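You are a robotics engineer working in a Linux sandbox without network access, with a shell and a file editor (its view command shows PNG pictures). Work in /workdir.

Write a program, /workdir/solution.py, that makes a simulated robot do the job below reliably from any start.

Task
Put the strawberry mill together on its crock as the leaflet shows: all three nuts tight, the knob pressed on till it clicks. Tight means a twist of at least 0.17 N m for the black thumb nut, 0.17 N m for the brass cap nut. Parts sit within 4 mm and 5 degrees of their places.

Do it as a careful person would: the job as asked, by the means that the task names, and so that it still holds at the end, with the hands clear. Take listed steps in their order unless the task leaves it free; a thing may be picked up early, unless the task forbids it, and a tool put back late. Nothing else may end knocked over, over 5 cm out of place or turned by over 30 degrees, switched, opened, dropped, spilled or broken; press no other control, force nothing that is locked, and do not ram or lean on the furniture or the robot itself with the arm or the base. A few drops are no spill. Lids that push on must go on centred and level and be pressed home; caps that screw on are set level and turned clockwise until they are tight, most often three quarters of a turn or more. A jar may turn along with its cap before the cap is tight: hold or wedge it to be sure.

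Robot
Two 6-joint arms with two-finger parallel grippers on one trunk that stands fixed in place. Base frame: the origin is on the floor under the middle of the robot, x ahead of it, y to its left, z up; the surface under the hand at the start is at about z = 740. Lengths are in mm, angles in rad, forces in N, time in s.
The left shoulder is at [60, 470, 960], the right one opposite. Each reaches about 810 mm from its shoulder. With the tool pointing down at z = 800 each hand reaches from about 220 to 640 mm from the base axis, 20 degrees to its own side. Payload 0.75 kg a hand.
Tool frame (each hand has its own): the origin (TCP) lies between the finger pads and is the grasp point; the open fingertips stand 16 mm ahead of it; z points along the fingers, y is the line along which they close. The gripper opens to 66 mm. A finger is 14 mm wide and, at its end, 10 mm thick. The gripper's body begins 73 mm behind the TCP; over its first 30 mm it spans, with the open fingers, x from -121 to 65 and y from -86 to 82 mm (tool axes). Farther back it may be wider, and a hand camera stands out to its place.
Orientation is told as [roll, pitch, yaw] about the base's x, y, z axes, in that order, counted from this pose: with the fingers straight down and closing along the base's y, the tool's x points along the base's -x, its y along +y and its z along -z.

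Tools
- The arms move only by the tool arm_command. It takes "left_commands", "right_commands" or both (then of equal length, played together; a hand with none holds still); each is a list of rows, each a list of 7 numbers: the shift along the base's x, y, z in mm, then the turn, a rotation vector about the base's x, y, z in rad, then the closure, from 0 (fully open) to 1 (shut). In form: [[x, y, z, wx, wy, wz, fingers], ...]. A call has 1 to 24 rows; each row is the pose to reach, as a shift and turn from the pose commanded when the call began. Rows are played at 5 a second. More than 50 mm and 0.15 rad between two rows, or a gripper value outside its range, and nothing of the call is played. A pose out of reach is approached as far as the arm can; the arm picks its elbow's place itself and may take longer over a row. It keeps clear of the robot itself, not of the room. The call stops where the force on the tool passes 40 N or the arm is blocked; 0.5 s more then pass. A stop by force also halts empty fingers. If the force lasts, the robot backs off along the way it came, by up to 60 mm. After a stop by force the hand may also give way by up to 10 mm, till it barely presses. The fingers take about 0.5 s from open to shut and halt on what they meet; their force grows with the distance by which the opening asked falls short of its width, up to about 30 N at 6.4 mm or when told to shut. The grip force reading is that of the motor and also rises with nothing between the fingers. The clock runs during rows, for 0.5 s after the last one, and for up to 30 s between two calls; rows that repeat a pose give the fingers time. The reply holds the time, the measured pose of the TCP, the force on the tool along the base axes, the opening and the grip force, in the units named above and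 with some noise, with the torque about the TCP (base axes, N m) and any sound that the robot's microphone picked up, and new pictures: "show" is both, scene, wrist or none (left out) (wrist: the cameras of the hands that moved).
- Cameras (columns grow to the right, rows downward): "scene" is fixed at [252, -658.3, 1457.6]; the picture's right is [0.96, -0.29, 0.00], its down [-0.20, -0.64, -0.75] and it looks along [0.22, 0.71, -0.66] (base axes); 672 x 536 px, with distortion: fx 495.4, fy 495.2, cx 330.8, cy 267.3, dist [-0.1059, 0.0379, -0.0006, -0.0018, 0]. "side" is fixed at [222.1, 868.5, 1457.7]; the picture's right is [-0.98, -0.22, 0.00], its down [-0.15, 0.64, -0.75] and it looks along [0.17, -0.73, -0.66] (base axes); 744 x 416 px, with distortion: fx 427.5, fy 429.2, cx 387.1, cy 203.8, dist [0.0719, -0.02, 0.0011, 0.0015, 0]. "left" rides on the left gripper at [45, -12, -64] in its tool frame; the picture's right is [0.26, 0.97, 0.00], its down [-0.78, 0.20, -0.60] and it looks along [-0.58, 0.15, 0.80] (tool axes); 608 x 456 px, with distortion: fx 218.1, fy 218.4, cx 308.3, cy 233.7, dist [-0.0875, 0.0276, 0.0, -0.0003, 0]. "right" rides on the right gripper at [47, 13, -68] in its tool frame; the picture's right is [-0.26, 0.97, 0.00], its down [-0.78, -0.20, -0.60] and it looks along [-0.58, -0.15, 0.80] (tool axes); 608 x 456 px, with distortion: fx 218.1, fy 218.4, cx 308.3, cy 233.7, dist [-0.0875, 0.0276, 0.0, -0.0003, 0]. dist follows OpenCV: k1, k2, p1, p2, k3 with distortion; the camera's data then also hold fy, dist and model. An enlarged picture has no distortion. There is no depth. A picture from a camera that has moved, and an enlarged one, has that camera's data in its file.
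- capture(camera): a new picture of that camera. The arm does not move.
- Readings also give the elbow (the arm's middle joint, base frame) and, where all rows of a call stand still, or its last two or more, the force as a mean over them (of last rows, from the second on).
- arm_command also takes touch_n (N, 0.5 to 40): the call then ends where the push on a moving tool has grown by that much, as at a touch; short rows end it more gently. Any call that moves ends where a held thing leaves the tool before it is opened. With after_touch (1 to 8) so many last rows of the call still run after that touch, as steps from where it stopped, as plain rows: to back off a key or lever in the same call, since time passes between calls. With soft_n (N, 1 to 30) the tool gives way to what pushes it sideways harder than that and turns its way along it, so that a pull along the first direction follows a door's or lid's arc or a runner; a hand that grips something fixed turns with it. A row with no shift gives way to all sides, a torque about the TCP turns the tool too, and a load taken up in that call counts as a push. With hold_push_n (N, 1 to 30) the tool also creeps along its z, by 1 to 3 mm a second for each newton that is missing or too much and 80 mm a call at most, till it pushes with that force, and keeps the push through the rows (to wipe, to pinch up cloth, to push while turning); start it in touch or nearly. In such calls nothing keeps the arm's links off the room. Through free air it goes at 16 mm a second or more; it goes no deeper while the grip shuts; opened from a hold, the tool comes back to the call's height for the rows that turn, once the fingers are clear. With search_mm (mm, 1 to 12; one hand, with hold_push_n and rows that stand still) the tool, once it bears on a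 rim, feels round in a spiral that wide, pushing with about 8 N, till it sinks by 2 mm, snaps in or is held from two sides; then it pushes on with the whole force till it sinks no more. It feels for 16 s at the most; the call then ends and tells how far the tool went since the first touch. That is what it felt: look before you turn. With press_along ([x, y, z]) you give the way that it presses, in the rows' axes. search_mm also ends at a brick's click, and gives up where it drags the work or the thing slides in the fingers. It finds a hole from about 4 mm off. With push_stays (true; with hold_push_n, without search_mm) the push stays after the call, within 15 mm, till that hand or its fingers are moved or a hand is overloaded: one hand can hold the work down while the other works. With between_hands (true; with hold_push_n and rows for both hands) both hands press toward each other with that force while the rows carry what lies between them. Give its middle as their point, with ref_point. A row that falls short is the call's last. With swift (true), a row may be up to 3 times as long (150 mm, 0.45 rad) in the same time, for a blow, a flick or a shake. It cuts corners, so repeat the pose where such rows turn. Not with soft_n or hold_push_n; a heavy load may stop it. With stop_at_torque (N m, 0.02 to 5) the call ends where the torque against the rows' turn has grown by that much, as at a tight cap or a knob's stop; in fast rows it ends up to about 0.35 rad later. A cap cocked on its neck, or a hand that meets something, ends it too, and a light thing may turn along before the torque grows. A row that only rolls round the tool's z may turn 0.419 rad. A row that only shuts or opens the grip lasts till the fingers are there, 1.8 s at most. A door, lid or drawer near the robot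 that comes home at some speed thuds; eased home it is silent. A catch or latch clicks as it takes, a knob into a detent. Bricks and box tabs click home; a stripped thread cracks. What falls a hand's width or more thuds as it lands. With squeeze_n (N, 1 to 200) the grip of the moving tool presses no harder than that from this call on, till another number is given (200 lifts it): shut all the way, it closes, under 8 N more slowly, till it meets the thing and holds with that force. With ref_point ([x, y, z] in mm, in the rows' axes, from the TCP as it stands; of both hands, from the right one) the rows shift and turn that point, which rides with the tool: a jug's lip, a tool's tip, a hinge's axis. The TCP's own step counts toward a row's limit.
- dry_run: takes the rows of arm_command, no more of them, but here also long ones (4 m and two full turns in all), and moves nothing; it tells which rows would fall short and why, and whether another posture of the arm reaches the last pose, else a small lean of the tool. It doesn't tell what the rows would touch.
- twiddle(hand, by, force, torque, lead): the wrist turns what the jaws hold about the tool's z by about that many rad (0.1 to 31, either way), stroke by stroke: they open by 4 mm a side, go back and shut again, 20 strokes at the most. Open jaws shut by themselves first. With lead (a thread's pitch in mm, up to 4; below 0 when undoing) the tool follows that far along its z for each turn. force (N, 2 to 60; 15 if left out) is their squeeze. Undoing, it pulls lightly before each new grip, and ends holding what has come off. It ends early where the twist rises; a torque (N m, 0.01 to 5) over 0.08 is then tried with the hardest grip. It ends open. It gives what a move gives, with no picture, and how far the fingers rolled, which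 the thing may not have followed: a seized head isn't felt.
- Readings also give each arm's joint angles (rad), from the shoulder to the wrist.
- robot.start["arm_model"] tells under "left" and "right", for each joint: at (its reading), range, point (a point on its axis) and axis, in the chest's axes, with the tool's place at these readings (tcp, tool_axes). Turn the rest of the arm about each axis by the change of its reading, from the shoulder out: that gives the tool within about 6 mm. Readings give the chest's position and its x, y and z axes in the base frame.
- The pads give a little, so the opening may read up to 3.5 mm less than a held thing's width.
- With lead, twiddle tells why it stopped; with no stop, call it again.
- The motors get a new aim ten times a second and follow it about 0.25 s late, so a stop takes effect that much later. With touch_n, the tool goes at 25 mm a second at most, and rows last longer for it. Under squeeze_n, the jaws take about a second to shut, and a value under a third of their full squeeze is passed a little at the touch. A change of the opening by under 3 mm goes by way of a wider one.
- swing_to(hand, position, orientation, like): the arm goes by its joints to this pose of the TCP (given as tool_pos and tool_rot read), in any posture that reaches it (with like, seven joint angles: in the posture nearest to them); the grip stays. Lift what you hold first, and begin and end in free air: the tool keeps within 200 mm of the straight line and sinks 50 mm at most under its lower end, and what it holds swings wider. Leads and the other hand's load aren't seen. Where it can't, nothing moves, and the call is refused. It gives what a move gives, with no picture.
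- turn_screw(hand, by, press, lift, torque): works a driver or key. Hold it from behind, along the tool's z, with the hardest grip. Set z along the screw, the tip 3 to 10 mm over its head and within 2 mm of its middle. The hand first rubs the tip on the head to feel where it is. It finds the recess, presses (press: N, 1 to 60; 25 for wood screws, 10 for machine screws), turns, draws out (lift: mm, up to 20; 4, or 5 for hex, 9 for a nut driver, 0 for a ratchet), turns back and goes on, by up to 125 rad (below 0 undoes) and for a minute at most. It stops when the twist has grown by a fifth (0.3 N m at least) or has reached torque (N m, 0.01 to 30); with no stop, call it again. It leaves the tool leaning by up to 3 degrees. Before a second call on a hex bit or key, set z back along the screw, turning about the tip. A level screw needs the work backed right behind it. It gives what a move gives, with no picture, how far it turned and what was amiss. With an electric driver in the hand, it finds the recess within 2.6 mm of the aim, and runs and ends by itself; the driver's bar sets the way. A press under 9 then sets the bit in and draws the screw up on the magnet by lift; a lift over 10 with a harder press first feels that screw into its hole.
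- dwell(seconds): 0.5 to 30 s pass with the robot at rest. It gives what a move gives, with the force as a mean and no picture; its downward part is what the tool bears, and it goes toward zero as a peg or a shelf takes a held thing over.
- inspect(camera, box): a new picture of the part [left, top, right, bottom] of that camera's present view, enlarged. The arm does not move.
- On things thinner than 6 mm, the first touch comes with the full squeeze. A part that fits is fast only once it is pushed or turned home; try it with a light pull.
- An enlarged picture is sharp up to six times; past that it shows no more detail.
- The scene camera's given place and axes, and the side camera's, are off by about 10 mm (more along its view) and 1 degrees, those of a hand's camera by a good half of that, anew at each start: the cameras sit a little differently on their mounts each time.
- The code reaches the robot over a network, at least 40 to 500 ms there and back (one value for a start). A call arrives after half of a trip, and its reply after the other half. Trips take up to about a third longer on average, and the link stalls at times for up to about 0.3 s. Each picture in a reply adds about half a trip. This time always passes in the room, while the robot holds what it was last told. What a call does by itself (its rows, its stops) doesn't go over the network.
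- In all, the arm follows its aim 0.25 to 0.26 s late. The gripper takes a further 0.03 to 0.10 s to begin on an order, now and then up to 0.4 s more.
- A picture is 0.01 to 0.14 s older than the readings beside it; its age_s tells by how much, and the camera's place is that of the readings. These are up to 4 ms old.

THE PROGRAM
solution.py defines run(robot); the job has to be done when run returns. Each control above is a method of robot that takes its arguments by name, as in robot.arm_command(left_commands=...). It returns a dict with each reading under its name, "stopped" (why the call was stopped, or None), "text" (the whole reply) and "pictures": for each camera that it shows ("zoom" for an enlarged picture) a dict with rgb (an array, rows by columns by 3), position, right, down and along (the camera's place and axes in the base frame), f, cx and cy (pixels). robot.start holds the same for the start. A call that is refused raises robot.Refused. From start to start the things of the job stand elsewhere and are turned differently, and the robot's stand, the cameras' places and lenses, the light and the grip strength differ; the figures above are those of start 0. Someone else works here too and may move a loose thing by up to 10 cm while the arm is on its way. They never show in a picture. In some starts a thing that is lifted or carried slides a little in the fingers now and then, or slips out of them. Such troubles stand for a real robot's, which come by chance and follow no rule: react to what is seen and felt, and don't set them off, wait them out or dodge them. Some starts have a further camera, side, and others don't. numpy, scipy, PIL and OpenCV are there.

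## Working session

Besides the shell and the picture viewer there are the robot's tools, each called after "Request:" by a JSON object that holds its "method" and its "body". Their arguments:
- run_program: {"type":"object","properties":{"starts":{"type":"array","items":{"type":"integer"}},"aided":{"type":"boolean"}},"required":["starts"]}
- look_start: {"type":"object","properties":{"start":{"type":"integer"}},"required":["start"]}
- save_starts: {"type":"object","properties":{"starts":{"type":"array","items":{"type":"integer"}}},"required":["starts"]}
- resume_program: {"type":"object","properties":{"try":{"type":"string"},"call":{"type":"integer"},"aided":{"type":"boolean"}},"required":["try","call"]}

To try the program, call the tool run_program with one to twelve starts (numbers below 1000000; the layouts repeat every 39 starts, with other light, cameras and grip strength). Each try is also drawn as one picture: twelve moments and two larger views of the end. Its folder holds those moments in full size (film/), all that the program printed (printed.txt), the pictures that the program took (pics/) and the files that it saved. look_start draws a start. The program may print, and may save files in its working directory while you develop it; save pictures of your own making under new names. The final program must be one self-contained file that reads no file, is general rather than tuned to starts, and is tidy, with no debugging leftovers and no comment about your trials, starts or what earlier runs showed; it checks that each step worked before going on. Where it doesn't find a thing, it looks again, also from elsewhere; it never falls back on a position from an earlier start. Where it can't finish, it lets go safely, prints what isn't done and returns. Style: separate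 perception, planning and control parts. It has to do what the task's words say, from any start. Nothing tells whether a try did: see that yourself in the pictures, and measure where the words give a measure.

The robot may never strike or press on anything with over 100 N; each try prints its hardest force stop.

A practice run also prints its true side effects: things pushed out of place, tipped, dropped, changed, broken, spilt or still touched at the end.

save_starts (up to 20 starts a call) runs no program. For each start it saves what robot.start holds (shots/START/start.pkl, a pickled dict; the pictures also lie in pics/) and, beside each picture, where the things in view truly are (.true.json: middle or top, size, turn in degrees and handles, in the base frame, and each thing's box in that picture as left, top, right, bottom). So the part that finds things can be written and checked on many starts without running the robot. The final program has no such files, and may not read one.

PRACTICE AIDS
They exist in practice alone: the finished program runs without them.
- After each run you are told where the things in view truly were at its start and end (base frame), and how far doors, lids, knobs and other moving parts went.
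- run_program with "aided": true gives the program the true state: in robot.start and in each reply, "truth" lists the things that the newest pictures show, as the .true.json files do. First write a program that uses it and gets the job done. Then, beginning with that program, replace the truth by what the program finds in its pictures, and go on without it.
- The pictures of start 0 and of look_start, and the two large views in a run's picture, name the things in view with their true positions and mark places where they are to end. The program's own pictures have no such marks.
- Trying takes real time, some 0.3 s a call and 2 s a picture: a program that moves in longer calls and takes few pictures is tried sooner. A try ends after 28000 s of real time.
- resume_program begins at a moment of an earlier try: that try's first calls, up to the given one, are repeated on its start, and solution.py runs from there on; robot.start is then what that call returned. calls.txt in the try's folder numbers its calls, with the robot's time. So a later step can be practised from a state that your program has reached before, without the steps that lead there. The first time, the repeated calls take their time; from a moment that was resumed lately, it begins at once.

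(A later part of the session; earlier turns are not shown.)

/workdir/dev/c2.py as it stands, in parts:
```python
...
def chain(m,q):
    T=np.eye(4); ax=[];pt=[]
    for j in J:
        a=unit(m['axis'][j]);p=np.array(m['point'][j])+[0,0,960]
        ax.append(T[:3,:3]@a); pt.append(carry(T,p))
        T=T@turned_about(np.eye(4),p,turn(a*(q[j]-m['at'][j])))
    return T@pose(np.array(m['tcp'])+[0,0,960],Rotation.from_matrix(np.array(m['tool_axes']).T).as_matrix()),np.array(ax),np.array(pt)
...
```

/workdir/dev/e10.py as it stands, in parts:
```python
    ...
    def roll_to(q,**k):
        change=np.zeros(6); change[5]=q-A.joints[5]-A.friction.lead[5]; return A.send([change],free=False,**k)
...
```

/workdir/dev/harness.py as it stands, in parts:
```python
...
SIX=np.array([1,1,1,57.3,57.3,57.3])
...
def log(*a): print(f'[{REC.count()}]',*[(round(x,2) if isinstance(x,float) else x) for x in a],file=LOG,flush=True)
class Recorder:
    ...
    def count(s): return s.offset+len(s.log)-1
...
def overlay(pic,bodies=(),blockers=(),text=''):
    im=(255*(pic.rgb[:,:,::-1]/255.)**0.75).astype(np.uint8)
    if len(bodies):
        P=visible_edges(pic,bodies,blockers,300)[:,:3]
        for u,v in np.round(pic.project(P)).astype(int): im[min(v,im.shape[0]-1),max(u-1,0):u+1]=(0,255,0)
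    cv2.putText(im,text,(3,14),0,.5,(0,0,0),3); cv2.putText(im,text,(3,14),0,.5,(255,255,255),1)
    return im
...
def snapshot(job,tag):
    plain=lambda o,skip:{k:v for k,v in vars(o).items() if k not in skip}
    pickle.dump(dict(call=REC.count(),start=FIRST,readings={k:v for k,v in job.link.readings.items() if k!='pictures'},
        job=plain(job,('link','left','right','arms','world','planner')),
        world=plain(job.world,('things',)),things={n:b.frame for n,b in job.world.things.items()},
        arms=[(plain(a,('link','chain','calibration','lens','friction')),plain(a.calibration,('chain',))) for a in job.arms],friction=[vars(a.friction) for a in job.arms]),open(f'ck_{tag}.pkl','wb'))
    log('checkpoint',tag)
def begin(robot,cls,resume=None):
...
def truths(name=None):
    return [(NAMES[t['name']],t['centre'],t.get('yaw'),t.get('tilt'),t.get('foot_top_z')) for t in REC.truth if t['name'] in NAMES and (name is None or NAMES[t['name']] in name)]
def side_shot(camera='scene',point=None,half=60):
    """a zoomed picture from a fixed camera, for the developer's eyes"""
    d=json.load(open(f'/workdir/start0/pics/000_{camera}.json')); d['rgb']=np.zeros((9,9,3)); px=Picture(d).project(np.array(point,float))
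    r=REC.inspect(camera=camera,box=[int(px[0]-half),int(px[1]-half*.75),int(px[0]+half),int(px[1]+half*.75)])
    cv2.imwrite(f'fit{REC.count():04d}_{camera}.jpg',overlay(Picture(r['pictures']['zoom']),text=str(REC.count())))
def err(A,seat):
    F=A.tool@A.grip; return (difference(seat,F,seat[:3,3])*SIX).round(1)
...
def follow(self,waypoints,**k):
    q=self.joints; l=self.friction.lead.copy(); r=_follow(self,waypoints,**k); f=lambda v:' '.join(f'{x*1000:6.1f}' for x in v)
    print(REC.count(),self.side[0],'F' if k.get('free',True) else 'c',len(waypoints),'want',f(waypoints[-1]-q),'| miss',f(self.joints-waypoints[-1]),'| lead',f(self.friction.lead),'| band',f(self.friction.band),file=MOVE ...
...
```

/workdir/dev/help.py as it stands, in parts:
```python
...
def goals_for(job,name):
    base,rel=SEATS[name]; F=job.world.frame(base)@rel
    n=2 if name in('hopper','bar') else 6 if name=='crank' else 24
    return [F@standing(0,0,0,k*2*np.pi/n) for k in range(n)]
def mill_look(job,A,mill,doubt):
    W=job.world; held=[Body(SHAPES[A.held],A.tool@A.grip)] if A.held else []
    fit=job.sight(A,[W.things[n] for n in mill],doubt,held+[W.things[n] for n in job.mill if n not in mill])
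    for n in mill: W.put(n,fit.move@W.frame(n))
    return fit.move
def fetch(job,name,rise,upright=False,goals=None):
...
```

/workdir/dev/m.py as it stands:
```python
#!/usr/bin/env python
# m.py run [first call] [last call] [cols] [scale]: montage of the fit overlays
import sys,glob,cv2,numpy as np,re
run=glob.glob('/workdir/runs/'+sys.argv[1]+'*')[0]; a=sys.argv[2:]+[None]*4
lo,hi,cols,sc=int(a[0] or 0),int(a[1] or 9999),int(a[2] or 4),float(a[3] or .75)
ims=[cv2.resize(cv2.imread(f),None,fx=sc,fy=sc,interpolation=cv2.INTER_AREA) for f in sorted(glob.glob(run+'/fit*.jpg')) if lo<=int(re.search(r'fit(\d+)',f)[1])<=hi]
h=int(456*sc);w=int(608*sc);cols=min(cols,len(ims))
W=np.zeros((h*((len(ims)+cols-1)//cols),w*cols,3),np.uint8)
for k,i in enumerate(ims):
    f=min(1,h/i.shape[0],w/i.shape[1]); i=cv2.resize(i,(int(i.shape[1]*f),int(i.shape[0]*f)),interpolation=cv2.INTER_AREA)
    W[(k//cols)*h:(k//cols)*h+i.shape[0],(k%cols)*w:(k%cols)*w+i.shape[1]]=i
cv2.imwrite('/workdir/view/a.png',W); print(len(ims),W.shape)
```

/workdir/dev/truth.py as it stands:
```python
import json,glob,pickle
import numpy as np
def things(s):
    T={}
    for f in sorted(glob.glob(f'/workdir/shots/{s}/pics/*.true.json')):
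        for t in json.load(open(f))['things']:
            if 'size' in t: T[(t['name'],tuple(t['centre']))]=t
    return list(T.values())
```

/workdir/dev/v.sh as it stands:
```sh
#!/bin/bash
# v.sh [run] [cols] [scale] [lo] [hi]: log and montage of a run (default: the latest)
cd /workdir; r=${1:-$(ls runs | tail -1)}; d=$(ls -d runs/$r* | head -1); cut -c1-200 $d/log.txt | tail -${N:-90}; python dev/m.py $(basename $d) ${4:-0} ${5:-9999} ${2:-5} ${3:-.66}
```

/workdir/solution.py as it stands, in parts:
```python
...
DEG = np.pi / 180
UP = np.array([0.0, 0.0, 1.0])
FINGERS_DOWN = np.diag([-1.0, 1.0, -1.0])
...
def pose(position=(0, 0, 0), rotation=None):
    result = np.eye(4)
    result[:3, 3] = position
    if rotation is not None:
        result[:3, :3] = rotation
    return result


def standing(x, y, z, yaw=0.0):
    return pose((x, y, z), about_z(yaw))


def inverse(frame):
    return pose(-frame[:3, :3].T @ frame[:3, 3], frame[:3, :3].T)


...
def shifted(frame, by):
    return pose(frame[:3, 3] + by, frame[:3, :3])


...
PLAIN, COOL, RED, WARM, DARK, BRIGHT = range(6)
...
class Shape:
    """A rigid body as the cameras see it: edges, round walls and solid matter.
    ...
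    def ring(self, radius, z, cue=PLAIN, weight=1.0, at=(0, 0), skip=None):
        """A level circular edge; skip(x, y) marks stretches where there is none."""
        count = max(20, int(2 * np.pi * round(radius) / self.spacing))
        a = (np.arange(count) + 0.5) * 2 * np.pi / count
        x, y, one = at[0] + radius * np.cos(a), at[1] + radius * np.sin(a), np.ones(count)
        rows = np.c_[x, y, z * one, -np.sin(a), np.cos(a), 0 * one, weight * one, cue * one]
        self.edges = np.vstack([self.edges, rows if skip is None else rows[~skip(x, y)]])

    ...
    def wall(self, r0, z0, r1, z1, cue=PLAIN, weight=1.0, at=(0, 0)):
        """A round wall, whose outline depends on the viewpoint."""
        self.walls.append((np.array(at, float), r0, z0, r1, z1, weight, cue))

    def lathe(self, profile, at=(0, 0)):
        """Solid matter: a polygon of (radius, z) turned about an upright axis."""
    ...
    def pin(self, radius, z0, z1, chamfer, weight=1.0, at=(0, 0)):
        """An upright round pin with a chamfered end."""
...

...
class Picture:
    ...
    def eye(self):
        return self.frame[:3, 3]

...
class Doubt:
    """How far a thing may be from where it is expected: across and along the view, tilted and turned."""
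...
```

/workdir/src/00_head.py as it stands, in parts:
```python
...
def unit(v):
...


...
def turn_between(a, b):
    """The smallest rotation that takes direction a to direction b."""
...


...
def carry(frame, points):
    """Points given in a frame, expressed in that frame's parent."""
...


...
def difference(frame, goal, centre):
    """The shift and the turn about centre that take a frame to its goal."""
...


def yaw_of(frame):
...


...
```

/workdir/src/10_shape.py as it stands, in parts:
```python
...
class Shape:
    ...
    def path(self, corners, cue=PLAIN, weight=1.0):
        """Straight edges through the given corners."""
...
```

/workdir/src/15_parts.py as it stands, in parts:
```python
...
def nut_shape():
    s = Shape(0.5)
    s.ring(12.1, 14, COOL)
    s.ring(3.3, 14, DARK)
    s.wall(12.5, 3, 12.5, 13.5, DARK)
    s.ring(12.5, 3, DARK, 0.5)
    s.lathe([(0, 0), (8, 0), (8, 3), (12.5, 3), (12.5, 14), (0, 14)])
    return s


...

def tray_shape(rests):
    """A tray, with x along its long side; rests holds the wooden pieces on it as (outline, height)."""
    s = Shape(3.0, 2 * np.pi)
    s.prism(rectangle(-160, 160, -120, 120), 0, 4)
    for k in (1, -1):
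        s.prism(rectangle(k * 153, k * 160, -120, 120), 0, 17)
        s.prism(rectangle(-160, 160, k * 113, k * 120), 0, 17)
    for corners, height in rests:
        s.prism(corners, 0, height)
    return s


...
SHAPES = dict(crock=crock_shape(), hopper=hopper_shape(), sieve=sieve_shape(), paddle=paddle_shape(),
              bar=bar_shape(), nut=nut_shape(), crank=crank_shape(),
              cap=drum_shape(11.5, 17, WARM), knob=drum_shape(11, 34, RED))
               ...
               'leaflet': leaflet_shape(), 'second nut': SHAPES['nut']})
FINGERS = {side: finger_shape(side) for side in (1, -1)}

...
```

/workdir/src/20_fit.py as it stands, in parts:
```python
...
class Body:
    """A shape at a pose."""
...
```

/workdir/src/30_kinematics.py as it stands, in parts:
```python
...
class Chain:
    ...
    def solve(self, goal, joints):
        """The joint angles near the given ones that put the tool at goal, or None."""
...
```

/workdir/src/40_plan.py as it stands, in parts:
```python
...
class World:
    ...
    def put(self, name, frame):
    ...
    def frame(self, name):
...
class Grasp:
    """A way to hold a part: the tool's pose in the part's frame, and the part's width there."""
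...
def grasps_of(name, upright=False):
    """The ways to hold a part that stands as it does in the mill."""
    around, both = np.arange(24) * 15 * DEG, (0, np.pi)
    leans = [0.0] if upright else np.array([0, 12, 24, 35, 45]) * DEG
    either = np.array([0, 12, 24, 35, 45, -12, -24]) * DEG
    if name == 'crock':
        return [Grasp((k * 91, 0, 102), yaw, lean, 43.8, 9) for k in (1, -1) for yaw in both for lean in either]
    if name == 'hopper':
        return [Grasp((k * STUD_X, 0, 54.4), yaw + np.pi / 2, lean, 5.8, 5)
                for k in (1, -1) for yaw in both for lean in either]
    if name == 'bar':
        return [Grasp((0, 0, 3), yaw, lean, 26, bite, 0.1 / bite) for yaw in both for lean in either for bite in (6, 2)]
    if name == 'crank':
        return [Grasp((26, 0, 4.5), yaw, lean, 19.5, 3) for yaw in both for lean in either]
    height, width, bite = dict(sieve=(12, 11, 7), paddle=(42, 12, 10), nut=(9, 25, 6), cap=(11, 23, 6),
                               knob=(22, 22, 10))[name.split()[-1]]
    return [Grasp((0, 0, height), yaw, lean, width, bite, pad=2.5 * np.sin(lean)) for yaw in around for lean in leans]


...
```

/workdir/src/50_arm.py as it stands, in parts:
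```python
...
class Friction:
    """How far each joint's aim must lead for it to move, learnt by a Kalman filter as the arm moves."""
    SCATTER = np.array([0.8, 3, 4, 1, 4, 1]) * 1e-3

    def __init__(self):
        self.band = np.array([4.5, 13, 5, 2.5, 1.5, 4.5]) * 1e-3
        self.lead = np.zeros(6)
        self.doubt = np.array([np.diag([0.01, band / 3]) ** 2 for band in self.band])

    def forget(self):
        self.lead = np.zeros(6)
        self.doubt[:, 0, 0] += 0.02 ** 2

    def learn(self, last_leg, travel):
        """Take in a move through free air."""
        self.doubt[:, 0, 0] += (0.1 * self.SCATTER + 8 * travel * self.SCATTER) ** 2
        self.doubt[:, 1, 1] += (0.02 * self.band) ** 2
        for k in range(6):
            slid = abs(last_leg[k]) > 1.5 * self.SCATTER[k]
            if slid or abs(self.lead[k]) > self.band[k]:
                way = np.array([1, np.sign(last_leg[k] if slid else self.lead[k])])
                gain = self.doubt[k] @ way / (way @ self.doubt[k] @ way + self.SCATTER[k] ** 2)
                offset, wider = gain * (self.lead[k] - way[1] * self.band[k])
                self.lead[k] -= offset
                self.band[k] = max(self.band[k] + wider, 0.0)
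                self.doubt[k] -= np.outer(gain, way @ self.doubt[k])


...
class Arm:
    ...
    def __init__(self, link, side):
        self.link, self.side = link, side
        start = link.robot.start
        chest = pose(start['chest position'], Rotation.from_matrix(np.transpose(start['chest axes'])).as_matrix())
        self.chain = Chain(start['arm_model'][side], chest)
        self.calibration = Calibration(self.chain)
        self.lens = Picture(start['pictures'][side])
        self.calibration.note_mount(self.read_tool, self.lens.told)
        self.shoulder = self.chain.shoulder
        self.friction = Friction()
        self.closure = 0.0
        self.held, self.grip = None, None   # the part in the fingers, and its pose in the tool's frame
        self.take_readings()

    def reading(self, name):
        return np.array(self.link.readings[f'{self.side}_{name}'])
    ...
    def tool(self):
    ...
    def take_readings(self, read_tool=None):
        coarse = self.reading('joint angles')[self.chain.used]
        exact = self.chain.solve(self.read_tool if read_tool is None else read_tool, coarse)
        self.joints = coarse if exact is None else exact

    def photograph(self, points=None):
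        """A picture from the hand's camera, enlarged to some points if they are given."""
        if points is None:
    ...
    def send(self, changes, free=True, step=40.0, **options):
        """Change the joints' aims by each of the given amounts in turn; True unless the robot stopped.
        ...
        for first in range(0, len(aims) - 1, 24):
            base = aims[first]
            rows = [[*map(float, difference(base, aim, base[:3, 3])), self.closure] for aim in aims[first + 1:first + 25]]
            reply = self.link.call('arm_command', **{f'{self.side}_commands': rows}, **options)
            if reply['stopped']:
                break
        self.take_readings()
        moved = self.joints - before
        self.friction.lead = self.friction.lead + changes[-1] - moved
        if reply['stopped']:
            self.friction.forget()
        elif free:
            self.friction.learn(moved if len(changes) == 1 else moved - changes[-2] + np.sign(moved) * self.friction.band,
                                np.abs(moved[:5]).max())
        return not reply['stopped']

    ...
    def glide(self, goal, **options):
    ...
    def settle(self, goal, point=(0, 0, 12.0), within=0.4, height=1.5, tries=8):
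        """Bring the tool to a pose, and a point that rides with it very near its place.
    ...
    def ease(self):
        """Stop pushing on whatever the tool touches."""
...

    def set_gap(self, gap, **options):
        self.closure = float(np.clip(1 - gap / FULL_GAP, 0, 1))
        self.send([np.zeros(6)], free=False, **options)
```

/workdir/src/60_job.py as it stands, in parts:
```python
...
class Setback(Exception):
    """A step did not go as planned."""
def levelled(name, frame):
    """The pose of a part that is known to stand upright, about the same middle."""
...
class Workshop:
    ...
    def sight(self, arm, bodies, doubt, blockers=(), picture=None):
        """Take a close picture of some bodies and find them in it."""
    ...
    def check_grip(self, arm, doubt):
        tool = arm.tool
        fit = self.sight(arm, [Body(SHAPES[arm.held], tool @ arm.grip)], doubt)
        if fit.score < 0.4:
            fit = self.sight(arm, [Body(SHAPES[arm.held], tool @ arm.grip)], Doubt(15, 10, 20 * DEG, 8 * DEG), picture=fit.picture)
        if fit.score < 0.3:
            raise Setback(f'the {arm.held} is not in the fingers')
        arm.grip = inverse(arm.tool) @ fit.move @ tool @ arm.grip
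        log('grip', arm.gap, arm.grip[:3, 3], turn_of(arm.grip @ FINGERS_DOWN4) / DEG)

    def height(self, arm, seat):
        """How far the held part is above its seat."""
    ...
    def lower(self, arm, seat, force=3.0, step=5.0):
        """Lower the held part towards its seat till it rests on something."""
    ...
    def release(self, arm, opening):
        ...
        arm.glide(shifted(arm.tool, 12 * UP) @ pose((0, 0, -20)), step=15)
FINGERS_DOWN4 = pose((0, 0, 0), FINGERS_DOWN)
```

```bash
cd /workdir; python - <<'E'
import sys; sys.path.insert(0,'dev')
from truth import things
seen=set()
for t in things(0):
    if t['name'] not in seen: seen.add(t['name']); print({k:v for k,v in t.items() if k not in('box','centre')})
E
ls start0/pics; ls runs/008_start0 | head; sed -n 1,40p dev/geo.py
```

```text
{'name': 'stoneware crock', 'size': [204.0, 138.0, 111.0], 'yaw': 165.0, 'tilt': 0, 'foot_top_z': [740.0, 851.0]}
{'name': 'mill hopper', 'size': [200.0, 136.0, 63.0], 'yaw': -95.0, 'tilt': 0, 'foot_top_z': [744.0, 807.0]}
{'name': 'sieve disc', 'size': [88.0, 88.0, 21.0], 'yaw': 96.0, 'tilt': 0, 'foot_top_z': [744.0, 765.0]}
{'name': 'mill paddle', 'size': [84.0, 84.0, 67.0], 'yaw': -3.0, 'tilt': 0, 'foot_top_z': [740.0, 807.0]}
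{'name': 'red bridge bar', 'size': [200.0, 26.0, 6.0], 'yaw': -1.0, 'tilt': 0, 'foot_top_z': [756.0, 762.0]}
{'name': 'mill crank', 'size': [75.0, 24.0, 26.0], 'yaw': -93.0, 'tilt': 0, 'foot_top_z': [744.0, 770.0]}
{'name': 'black thumb nut', 'size': [25.0, 25.0, 14.0], 'yaw': -62.0, 'tilt': 0, 'foot_top_z': [740.0, 754.0]}
{'name': 'brass cap nut', 'size': [23.0, 23.0, 17.0], 'yaw': 6.0, 'tilt': 0, 'foot_top_z': [740.0, 757.0]}
{'name': 'red crank knob', 'size': [22.0, 22.0, 34.0], 'yaw': -96.0, 'tilt': 0, 'foot_top_z': [740.0, 774.0]}
{'name': 'yellow hopper tray', 'size': [240.0, 320.0, 18.0], 'yaw': -84.0, 'tilt': 0, 'foot_top_z': [740.0, 758.0]}
{'name': 'yellow crank tray', 'size': [240.0, 320.0, 16.0], 'yaw': -91.0, 'tilt': 0, 'foot_top_z': [740.0, 756.0]}
000_left.json
000_left.png
000_right.json
000_right.png
000_scene.json
000_scene.png
000_side.json
000_side.png
calls.txt
film
film.png
pics
printed.txt
rec.pkl
solution.py
import pickle,sys,time
for f in('00_head','10_shape','20_fit'): exec(open(f'/workdir/src/{f}.py').read())
from scipy.optimize import least_squares
exec('\n'.join(l for l in open('/workdir/dev/ortho.py').read().split('\n') if not l.startswith('exec')))
def draw(pic,bodies,blockers=(),sc=1,col=(0,255,0),im=None):
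    if im is None:
        im=(255*(pic.rgb[:,:,::-1]/255.)**0.75).astype(np.uint8)
        if sc!=1: im=cv2.resize(im,None,fx=sc,fy=sc,interpolation=cv2.INTER_CUBIC)
    P=visible_edges(pic,bodies,blockers,700)[:,:3]
    for u,v in np.round((pic.project(P)+0.5)*sc-0.5).astype(int): im[v,u]=col; im[v,min(u+1,im.shape[1]-1)]=col
    return im
def locate(pic,shape,F,reach=20,yaws=(0,),grain=1.0,r0=3,blockers=(),finest=0.15,depths=np.arange(-20,21,4),keep=8,tilts=((0,0),)):
    c=carry(F,shape.edges[:,:3].mean(0)*[0,0,1]); ray=unit(c-pic.eye)
    G=[[Body(shape,shifted(turned_about(F@standing(0,0,0,y),c,turn([a,b,0])),ray*d))] for y in yaws for d in depths for a,b in tilts]
    best=None
    for s,k,sh in search(pic,G,blockers,c,reach,grain,keep=keep):
        F1=turned_about(G[k][0].frame,pic.eye,turn_between(c-pic.eye,c+sh-pic.eye))
        f=refine([(pic,blockers)],[Body(shape,F1)],c+sh,loosely(8,3*DEG),r0,finest)
        if best is None or f.score>best[0]: best=(f.score,f.move@F1)
    return best
def loadz(run,n):
    d=json.load(open(f'{run}/pics/{n}.json')); d['rgb']=cv2.imread(f'{run}/pics/{n}.png')[:,:,::-1].copy(); return Picture(d)
TILTS=[(0,0)]+[(3*DEG*np.cos(a),3*DEG*np.sin(a)) for a in np.arange(6)*np.pi/3]
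def fitparams(make,par,free,views,rounds=((1.5,.5),(1,.3),(.7,.2),(.6,.15),(.5,.12)),tie=None):
    """views: list of [pic, frame, blockers]"""
    for reach,spread in rounds:
        sh=make(par); data=[]
        for pic,F,bl in views:
            eye=carry(inverse(F),pic.eye)
            E=sh.edges_from(eye); P,T,W=E[:,:3],E[:,3:6],E[:,6]; Pw=carry(F,P)
            ok=pic.shows(pic.project(Pw),4)&~sh.hides(P,eye)
            for b in bl: ok&=~b.hides(Pw,pic.eye)
            px,n=pixel_normals(pic,np.c_[Pw,T@F[:3,:3].T])
            s=pic.pixels_per_mm(F[:3,3])
            off,cl=edges_across(pic,px,n,E[:,7],max(3,reach*s),0.8 if s<5 else 1.2)
            near=cl*np.exp(-.5*(off/max(.8,spread*s*1.5))**2); k=near.argmax(1); i=np.arange(len(k))
            ok&=near[i,k]>0.15
            data.append((ok,px+n*off[i,k][:,None],n,np.sqrt(cl[i,k]*W),max(.6,spread*s*.5)))
        # linearise shape in its parameters
        base=[sh.edges_from(carry(inverse(F),pic.eye))[:,:3] for pic,F,bl in views]
```

```bash
cd /workdir; python - <<'E'
import re
p='src/50_arm.py'; s=open(p).read()
s=s.replace("""        self.held, self.grip = None, None   # the part in the fingers, and its pose in the tool's frame
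        self.take_readings()
""","""        self.held, self.grip = None, None   # the part in the fingers, and its pose in the tool's frame
        self.joints = self.reading('joint angles')[self.chain.used]
        self.take_readings()
""")
s=s.replace("""        self.joints = coarse if exact is None else exact
""","""        joints = coarse if exact is None else exact
        self.friction.lead = self.friction.lead + self.joints - joints
        self.joints = joints
""")
s=s.replace("self.friction.lead = self.friction.lead + changes[-1] - moved","self.friction.lead = self.friction.lead + changes[-1]")
s=s.replace("""    SCATTER = np.array([0.8, 3, 4, 1, 4, 1]) * 1e-3

    def __init__(self):
        self.band = np.array([4.5, 13, 5, 2.5, 1.5, 4.5]) * 1e-3
""","""    USUAL = np.array([4.5, 13, 5, 2.5, 1.5, 4.5]) * 1e-3
    SCATTER = np.array([0.8, 3, 4, 1, 4, 1]) * 1e-3

    def __init__(self):
        self.band = self.USUAL.copy()
""")
s=s.replace("self.band[k] = max(self.band[k] + wider, 0.0)","self.band[k] = np.clip(self.band[k] + wider, 0.4 * self.USUAL[k], 2.2 * self.USUAL[k])")
s=s.replace("""    def set_gap(self""","""    def roll_to(self, angle, **options):
        \"\"\"Turn the last joint alone; whatever push the other joints give stays.\"\"\"
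        return self.send([np.eye(6)[5] * (angle - self.joints[5] - self.friction.lead[5])], free=False, **options)

    def set_gap(self""")
open(p,'w').write(s)
p='src/15_parts.py'; s=open(p).read()
s=s.replace("""    s.ring(12.1, 14, COOL)
    s.ring(3.3, 14, DARK)
    s.wall(12.5, 3, 12.5, 13.5, DARK)
    s.ring(12.5, 3, DARK, 0.5)
    s.lathe([(0, 0), (8, 0), (8, 3), (12.5, 3), (12.5, 14), (0, 14)])""","""    s.ring(12.0, 14, COOL)
    s.ring(3.25, 14, DARK)
    s.wall(12.4, 4.4, 12.4, 13.5, DARK)
    s.ring(12.4, 4.4, DARK, 0.5)
    s.lathe([(0, 0), (8, 0), (8, 4.4), (12.4, 4.4), (12.4, 14), (0, 14)])""")
s=s.replace("""def tray_shape(""","""def peg_shape(radius, height, chamfer):
    s = Shape(0.25)
    s.pin(radius, 0, height, chamfer)
    return s


def tray_shape(""")
s=s.replace("""FINGERS = {""","""SHAPES.update({'stud': peg_shape(2.9, 8.2, 0.9), 'thread': peg_shape(2.85, 7.4, 0.8), 'crank pin': peg_shape(3.9, 18.4, 1.4)})
FINGERS = {""")
open(p,'w').write(s)
p='src/40_plan.py'; s=open(p).read()
s=s.replace("nut=(9, 25, 6), cap=(11, 23, 6)","nut=(9.5, 25, 4), cap=(11, 23, 5)")
s=s.replace("Grasp((26, 0, 4.5), yaw, lean, 19.5, 3)","Grasp((24, 0, 4.5), yaw, lean, 19.8, 3)")
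open(p,'w').write(s)
p='src/60_job.py'; s=open(p).read()
s=re.sub(r"(\n\s+log\(.*)",r"\1  #dev",s).replace("FINGERS_DOWN4 = pose((0, 0, 0), FINGERS_DOWN)\n","").replace("arm.grip @ FINGERS_DOWN4","arm.grip[:3, :3] @ FINGERS_DOWN")
open(p,'w').write(s)
E
cat > dev/build.sh <<'E'
#!/bin/bash
# build.sh [dev driver ...]: without drivers, the final program (lines marked #dev are left out)
cd /workdir
if [ $# = 0 ]; then cat src/*.py | grep -v '#dev$' > solution.py; else cat src/*.py "$@" > solution.py; fi
python -m py_compile solution.py && wc -l solution.py
E
cat > dev/e12.py <<'E'
def main(robot):
    job=begin(robot,Workshop,('021_start0','bar')); W=job.world; W.put('bar',goals_for(job,'bar')[0])
    def state(s): log(s,err(A,goal),A.reading('contact_force').round(0),A.reading('ft_torque')[2],A.gap)
    def look(r=22):
        p=A.photograph(goal[:3,3]+np.array([[r,r,r],[-r,-r,-5],[r,-r,0],[-r,r,0]])); cv2.imwrite(f'fit{REC.count():04d}_x.jpg',overlay(p)); log([(t[0],t[1],t[2],t[3],t[4][0]) for t in truths(['crank','paddle'])]); return p
    A,goal,place=fetch(job,'crank',28)
    log('grip',A.grip,'roll',A.joints[5])
    for h in(19,):
        A.settle(shifted(goal,h*UP)@inverse(A.grip),A.grip[:3,3],1); state('hover'); job.check_grip(A,Doubt(3,2,2*DEG,2*DEG))
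        goal=mill_look(job,A,['paddle'],Doubt(4,2,.4*DEG,10*DEG))@goal; state('hover'); look(14)
    A.settle(shifted(goal,11*UP)@inverse(A.grip),A.grip[:3,3],.3); state('near'); look(14); job.goal=goal
    snapshot(job,'crank_above')
    h=job.lower(A,goal,2,step=4); look(14); side_shot('side',goal[:3,3],30); side_shot('scene',goal[:3,3],30)
    if h>3:
        for a in(8,-8,16,-16,0):
            F=goal@standing(0,0,job.height(A,goal)-1,a*DEG); A.glide(F@inverse(A.grip),step=8,free=False,force=-2*UP); state(f'wiggle {a}'); look(14)
            if job.height(A,goal)<6: break
        h=job.lower(A,goal,3,step=4); look(14)
    snapshot(job,'crank_down')
E
dev/build.sh dev/harness.py dev/help.py dev/e12.py
```

```text
1769 solution.py
```

Request:
{"method": "resume_program", "body": {"try": "021_start0", "call": 260, "aided": true}}

```text
start 0: the program ran to its end; ended at 537 s after 65 calls; force stops 0; side effects: bm crank is still touched; picture: runs/027_start0/film.png
truly, at the start (base frame, mm): stoneware crock middle [507.0, 45.0, 795.0], turned 165.0 degrees; mill hopper middle [552.0, 467.0, 775.0], turned -95.0 degrees; sieve disc middle [369.0, 451.0, 754.0], turned 96.0 degrees; mill paddle middle [322.0, 53.0, 773.0], turned -3.0 degrees; red bridge bar middle [434.0, -213.0, 759.0], turned -1.0 degrees; mill crank middle [425.0, -318.0, 757.0], turned -93.0 degrees; black thumb nut middle [344.0, -103.0, 747.0], turned -62.0 degrees; black thumb nut middle [404.0, -167.0, 751.0], turned 153.0 degrees; brass cap nut middle [337.0, -21.0, 748.0], turned 6.0 degrees; red crank knob middle [462.0, -93.0, 757.0], turned -96.0 degrees; yellow hopper tray middle [459.0, 405.0, 749.0], turned -84.0 degrees; yellow crank tray middle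 [433.0, -263.0, 748.0], turned -91.0 degrees
truly, at the end (base frame, mm): stoneware crock middle [442.0, 155.0, 795.0], turned 146.0 degrees; mill hopper middle [439.0, 155.0, 831.0], turned 146.0 degrees; sieve disc middle [438.0, 156.0, 813.0], turned 70.0 degrees; mill paddle middle [439.0, 156.0, 840.0], turned 19.0 degrees; red bridge bar middle [439.0, 156.0, 852.0], turned 146.0 degrees; mill crank middle [460.0, 137.0, 869.0], turned -41.0 degrees; black thumb nut middle [344.0, -103.0, 747.0], turned -62.0 degrees; black thumb nut middle [404.0, -167.0, 751.0], turned 153.0 degrees; brass cap nut middle [337.0, -21.0, 748.0], turned 6.0 degrees; red crank knob middle [462.0, -93.0, 757.0], turned -96.0 degrees; yellow hopper tray middle [459.0, 405.0, 749.0], turned -84.0 degrees; mill leaflet middle [779.0, 7.0, 873.0], turned -91.0 degrees; yellow crank tray middle [433.0, -263.0, 748.0], turned -91.0 degrees
```

```bash
cd /workdir; N=150 dev/v.sh 027 5 .5 | cut -c1-170
```

```text
[260] plan crank False right 0.14 0.0 41.8 41.8 1.26 [290.   0. 740.] -90.0
[264] locate crank 0.04 400 [-10.6  11.3   2.5   0.1   0.    7.8] 0.22
[265] refind [array([ 438.4 , -204.34,  744.  ])]
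[265] plan crank False right 0.12 0.0 41.8 41.8 0.78 [290.   0. 740.] -90.0
[268] locate crank 0.72 400 [-4.5 -2.4  2.5  1.5 -0.7  0.4] 0.19
[270] at 14 [-0.5 -0.  -1.2  0.2 -0.2  0.3]
[271] locate crank 0.64 400 [-0.2 -0.3  0.   0.3  0.4 -0. ] 0.14
[273] at 0 [ 0.4  0.1 -0.8  0.1 -0.1  0.1]
[274] shut 18.3 19.8 [-0.1 -0.4  0.2 -0.2  0.   0.1]
[276] locate crank 0.64 400 [-0.3  0.1 -1.2  1.7 -0.8  0.1] 0.22
[276] grip 18.3 [-22.45   0.05  18.97] [ -3.09  -1.34 179.8 ]
[279] locate crank 0.66 400 [ 0.4 -0.2  0.4  0.  -0.2 -0. ] 0.23
[279] grip 18.3 [-22.47  -0.02  19.  ] [ -2.99  -1.74 179.82]
[281] down False [-0.6  1.2  2.6  0.1  0.   0.4] [0.  1.9 4.1]
[282] down False [ 0.2  1.2  1.6  0.1 -0.1  0.2] [-4.  -2.   9.3]
[283] down True [ 0.4  1.3  1.6  0.1 -0.2  0.2] [0.1 2.8 8.7]
[286] [('crank', [294.0, -24.0, 753.0], -90.0, 0, [740.0, 766.0])] [290.38   1.33 741.64]
[286] plan crank True left 0.08 0.0 41.8 41.8 0.07 [433.57 154.13 856.17] -34.05
[290] locate crank 0.7 400 [-0.1 -1.1  1.  -0.2 -0.3 -0.2] 0.15
[291] at 14 [-0.4  1.3 -0.7 -0.1 -0.1 -0.3]
[292] locate crank 0.65 400 [ 0.2 -0.1 -0.4  0.1 -0.3  0.1] 0.14
[293] at 0 [ 0.3  0.5 -0.1 -0.1 -0.   0.2]
[294] shut 18.1 19.8 [-0.   0.2 -0.2 -0.   0.  -0. ]
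[296] locate crank 0.6 400 [-0.9  0.3 -0.5 -0.1 -0.5  0.2] 0.22
[296] grip 18.1 [26.92 -0.26 18.14] [-0.56 -0.12 -0.43]
[300] locate crank 0.55 400 [-0.3  0.2  0.5  0.2  0.6  0. ] 0.23
[300] grip 18.1 [27.24 -0.53 17.31] [-0.31  0.37 -0.48]
[301] locate crock+hopper+sieve+paddle+bar 0.48 251 [ 0.3  0.1 -0.  -0.2  0.4 -0.1] 0.25
[301] grip [[-1.    0.01 -0.01 27.24]
 [ 0.01  1.   -0.01 -0.53]
 [ 0.01 -0.01 -1.   17.31]
 [ 0.    0.    0.    1.  ]] roll 0.1
[305] hover [-0.5  0.2 20.2  0.2  0.6  0. ] [-6.  6. -4.] -0.06 18.1
[306] locate crank 0.51 400 [ 0.  -0.1  0.5 -0.3 -0.2 -0. ] 0.14
[306] grip 18.1 [27.22 -0.55 17.27] [-0.16  0.08 -0.45]
[307] locate paddle 0.55 316 [ 0.2 -0.3  0.5  0.1  0.3 -6.4] 0.2
[307] hover [-0.7  0.3 20.2 -0.2  0.1  6.4] [-6.  6. -4.] -0.06 18.1
[308] [('paddle', [438.0, 156.0, 839.0], 20.0, 0, 806.0), ('crank', [461.0, 141.0, 888.0], -34.0, 1, 874.0)]
[316] near [ 0.4 -0.1 11.6  0.  -0.4 -0.1] [ 3. -2. -0.] -0.11 18.1
[317] [('paddle', [438.0, 156.0, 839.0], 20.0, 0, 806.0), ('crank', [460.0, 139.0, 879.0], -41.0, 1, 866.0)]
[317] checkpoint crank_above
[318] down False [-0.3 -0.1  8.4 -0.2 -0.4  0. ] [ 0.4 -2.   3.5]
[319] down False [-0.1  0.2  4.9  0.1  0.2  0. ] [-9.8  7.7 -1. ]
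[320] down False [ 0.7 -1.4  1.4 -0.3 -0.3  0. ] [ 7.2 -4.6  6.6]
[321] down False [ 1.1 -1.6  1.2 -0.4 -0.4 -0.1] [ 5.3 -5.9  9.5]
[322] down True [ 1.1 -1.6  1.2 -0.4 -0.4 -0.1] [ 4.9 -6.1  7.2]
[323] [('paddle', [439.0, 156.0, 840.0], 19.0, 2, 805.0), ('crank', [460.0, 137.0, 869.0], -41.0, 2, 855.0)]
[325] checkpoint crank_down
17 (912, 1520, 3)
```

View /workdir/view/a.png

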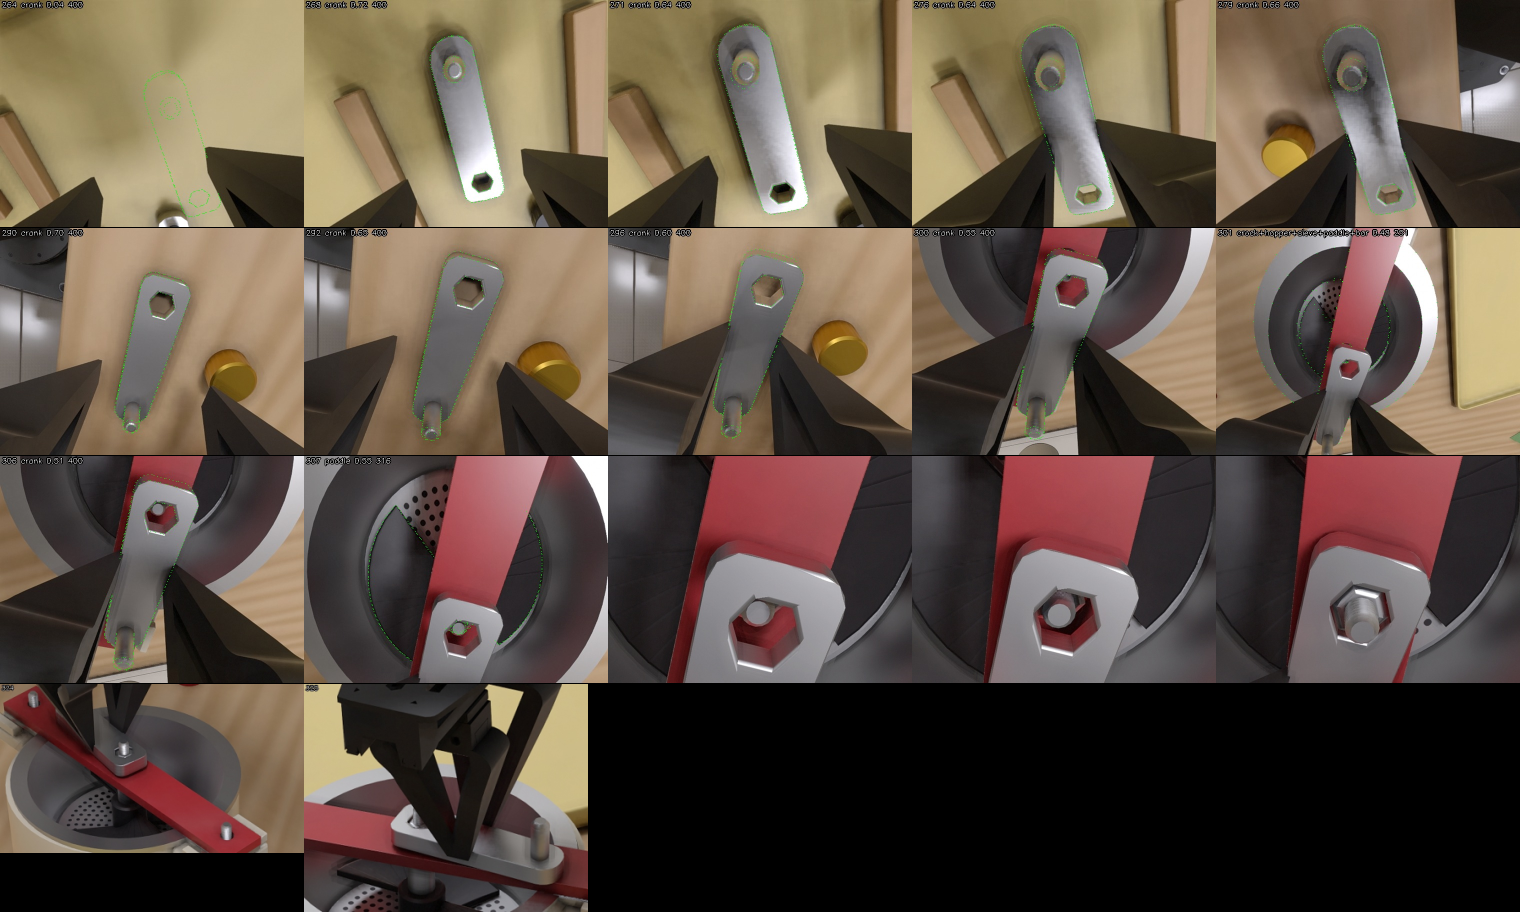

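```bash
cd /workdir; cat >> src/60_job.py <<'E'

    def fix_on(self, arm, peg, rolls):
        """The pose of an upright peg, from pictures taken with the hand rolled to each of the given angles."""
        point, seen = peg.middle, 0
        information, push = np.diag(np.array([8, 8, 1.5]) ** -2.0), np.zeros(3)
        for roll in rolls:
            arm.roll_to(roll)
            fit = self.sight(arm, [peg], Doubt(5, 1), [Body(SHAPES[arm.held], arm.tool @ arm.grip)])
            if fit.score > 0.35:
                found = carry(fit.move, point)
                ray = unit(found - fit.picture.eye)
                across = (np.eye(3) - np.outer(ray, ray)) / 0.25 ** 2
                information, push, seen = information + across, push + across @ (found - point), seen + 1
        if not seen:
            raise Setback(f'the place for the {arm.held} is not to be seen')
        return shifted(peg.frame, np.linalg.solve(information, push))
E
cat > dev/e13.py <<'E'
def main(robot):
    job=begin(robot,Workshop,('027_start0','crank_down')); W=job.world; A=job.left
    job.release(A,job.opening); log(truths(['crank','paddle'])); mill_look(job,A,['crank'],Doubt(4,3,2*DEG,5*DEG)); job.mill.append('crank')
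    log('rel',difference(np.eye(4),inverse(W.frame('paddle'))@W.frame('crank'),np.array([0,0,52]))*SIX,truths(['crank','paddle']))
    A,goal,place=fetch(job,'cap',42,True)
    def state(s):
        F=carry(A.tool,(0,0,16))
        log(s,(F-goal[:3,3]).round(1),'tilt',(A.tool[:2,2]/DEG).round(1),'F',A.reading('contact_force').round(0),'Tz',A.reading('ft_torque')[2],A.gap,'roll',A.joints[5],'lead',(A.friction.lead*1000).round(0))
    def look(nut):
        fit=job.sight(A,[Body(SHAPES['cap'],nut)],Doubt(5,3,1*DEG)); nut=levelled('cap',fit.move@nut)
        log('cap',(nut[:3,3]-goal[:3,3]).round(1),[(t[0],t[2],t[3],t[4][0]) for t in truths(['cap','crank','sieve','crock'])]); return nut,fit.score
    g=job.fix_on(A,Body(SHAPES['thread'],levelled('cap',goal)),(-0.3,2.8)); log('fix',g[:3,3]-goal[:3,3],g[:3,3]); job.check_grip(A,Doubt(3,2,2*DEG,2*DEG))
    goal=standing(*g[:3,3],yaw_of(A.tool@A.grip)); job.goal=goal
    A.settle(shifted(goal,11*UP)@inverse(A.grip),A.grip[:3,3],.3); job.check_grip(A,Doubt(3,2,2*DEG,2*DEG)); A.settle(shifted(goal,11*UP)@inverse(A.grip),A.grip[:3,3],.3)
    h=job.lower(A,goal,3,step=4); nut,_=look(A.tool@A.grip); snapshot(job,'cap_on')
    if h>7: return
    A.held=None
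    for k,press in enumerate((3,0,6,6,10,10,10,10,15,20)):
        snapshot(job,f'stroke{k}')
        if k and press: A.follow([A.joints],force=-press*UP,free=False,step=8)
        state(f'pressed {press}')
        ok=A.roll_to(-2.8,stop_at_torque=0.25); state('rolled')
        A.ease(); A.set_gap(38); state('open')
        def over(h):
            R=turn_between(A.tool[:3,2],-UP)@A.tool[:3,:3]; return pose(nut[:3,3]+(h+16)*UP,R)
        A.glide(over(8)); A.roll_to(2.8); state('back'); nut,score=look(nut)
        if score<.3 or not ok: break
        A.settle(over(6),within=1,height=1.5)
        A.set_gap(0); state('shut')
        if A.gap<18: break
    snapshot(job,'end'); side_shot('side',goal[:3,3],30)
E
dev/build.sh dev/harness.py dev/help.py dev/e13.py
```

```text
1797 solution.py
```

Request:
{"method": "resume_program", "body": {"try": "027_start0", "call": 325, "aided": true}}

```text
start 0: the program ran to its end; ended at 925 s after 153 calls; force stops 0; side effects: bm cap is still touched; picture: runs/028_start0/film.png
truly, at the start (base frame, mm): stoneware crock middle [507.0, 45.0, 795.0], turned 165.0 degrees; mill hopper middle [552.0, 467.0, 775.0], turned -95.0 degrees; sieve disc middle [369.0, 451.0, 754.0], turned 96.0 degrees; mill paddle middle [322.0, 53.0, 773.0], turned -3.0 degrees; red bridge bar middle [434.0, -213.0, 759.0], turned -1.0 degrees; mill crank middle [425.0, -318.0, 757.0], turned -93.0 degrees; black thumb nut middle [344.0, -103.0, 747.0], turned -62.0 degrees; black thumb nut middle [404.0, -167.0, 751.0], turned 153.0 degrees; brass cap nut middle [337.0, -21.0, 748.0], turned 6.0 degrees; red crank knob middle [462.0, -93.0, 757.0], turned -96.0 degrees; yellow hopper tray middle [459.0, 405.0, 749.0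], turned -84.0 degrees; yellow crank tray middle [433.0, -263.0, 748.0], turned -91.0 degrees
truly, at the end (base frame, mm): stoneware crock middle [441.0, 155.0, 795.0], turned 146.0 degrees; mill hopper middle [440.0, 157.0, 831.0], turned 146.0 degrees; sieve disc middle [438.0, 159.0, 813.0], turned 67.0 degrees; mill paddle middle [439.0, 159.0, 839.0], turned 112.0 degrees; red bridge bar middle [439.0, 159.0, 852.0], turned 145.0 degrees; mill crank middle [458.0, 179.0, 870.0], turned 46.0 degrees; black thumb nut middle [344.0, -103.0, 747.0], turned -62.0 degrees; black thumb nut middle [404.0, -167.0, 751.0], turned 153.0 degrees; brass cap nut middle [439.0, 159.0, 874.0], turned -85.0 degrees; red crank knob middle [462.0, -93.0, 757.0], turned -96.0 degrees; yellow hopper tray middle [459.0, 405.0, 749.0], turned -84.0 degrees; mill leaflet middle [779.0, 7.0, 873.0], turned -91.0 degrees; yellow crank tray middle [433.0, -263.0, 748.0], turned -91.0 degrees
```

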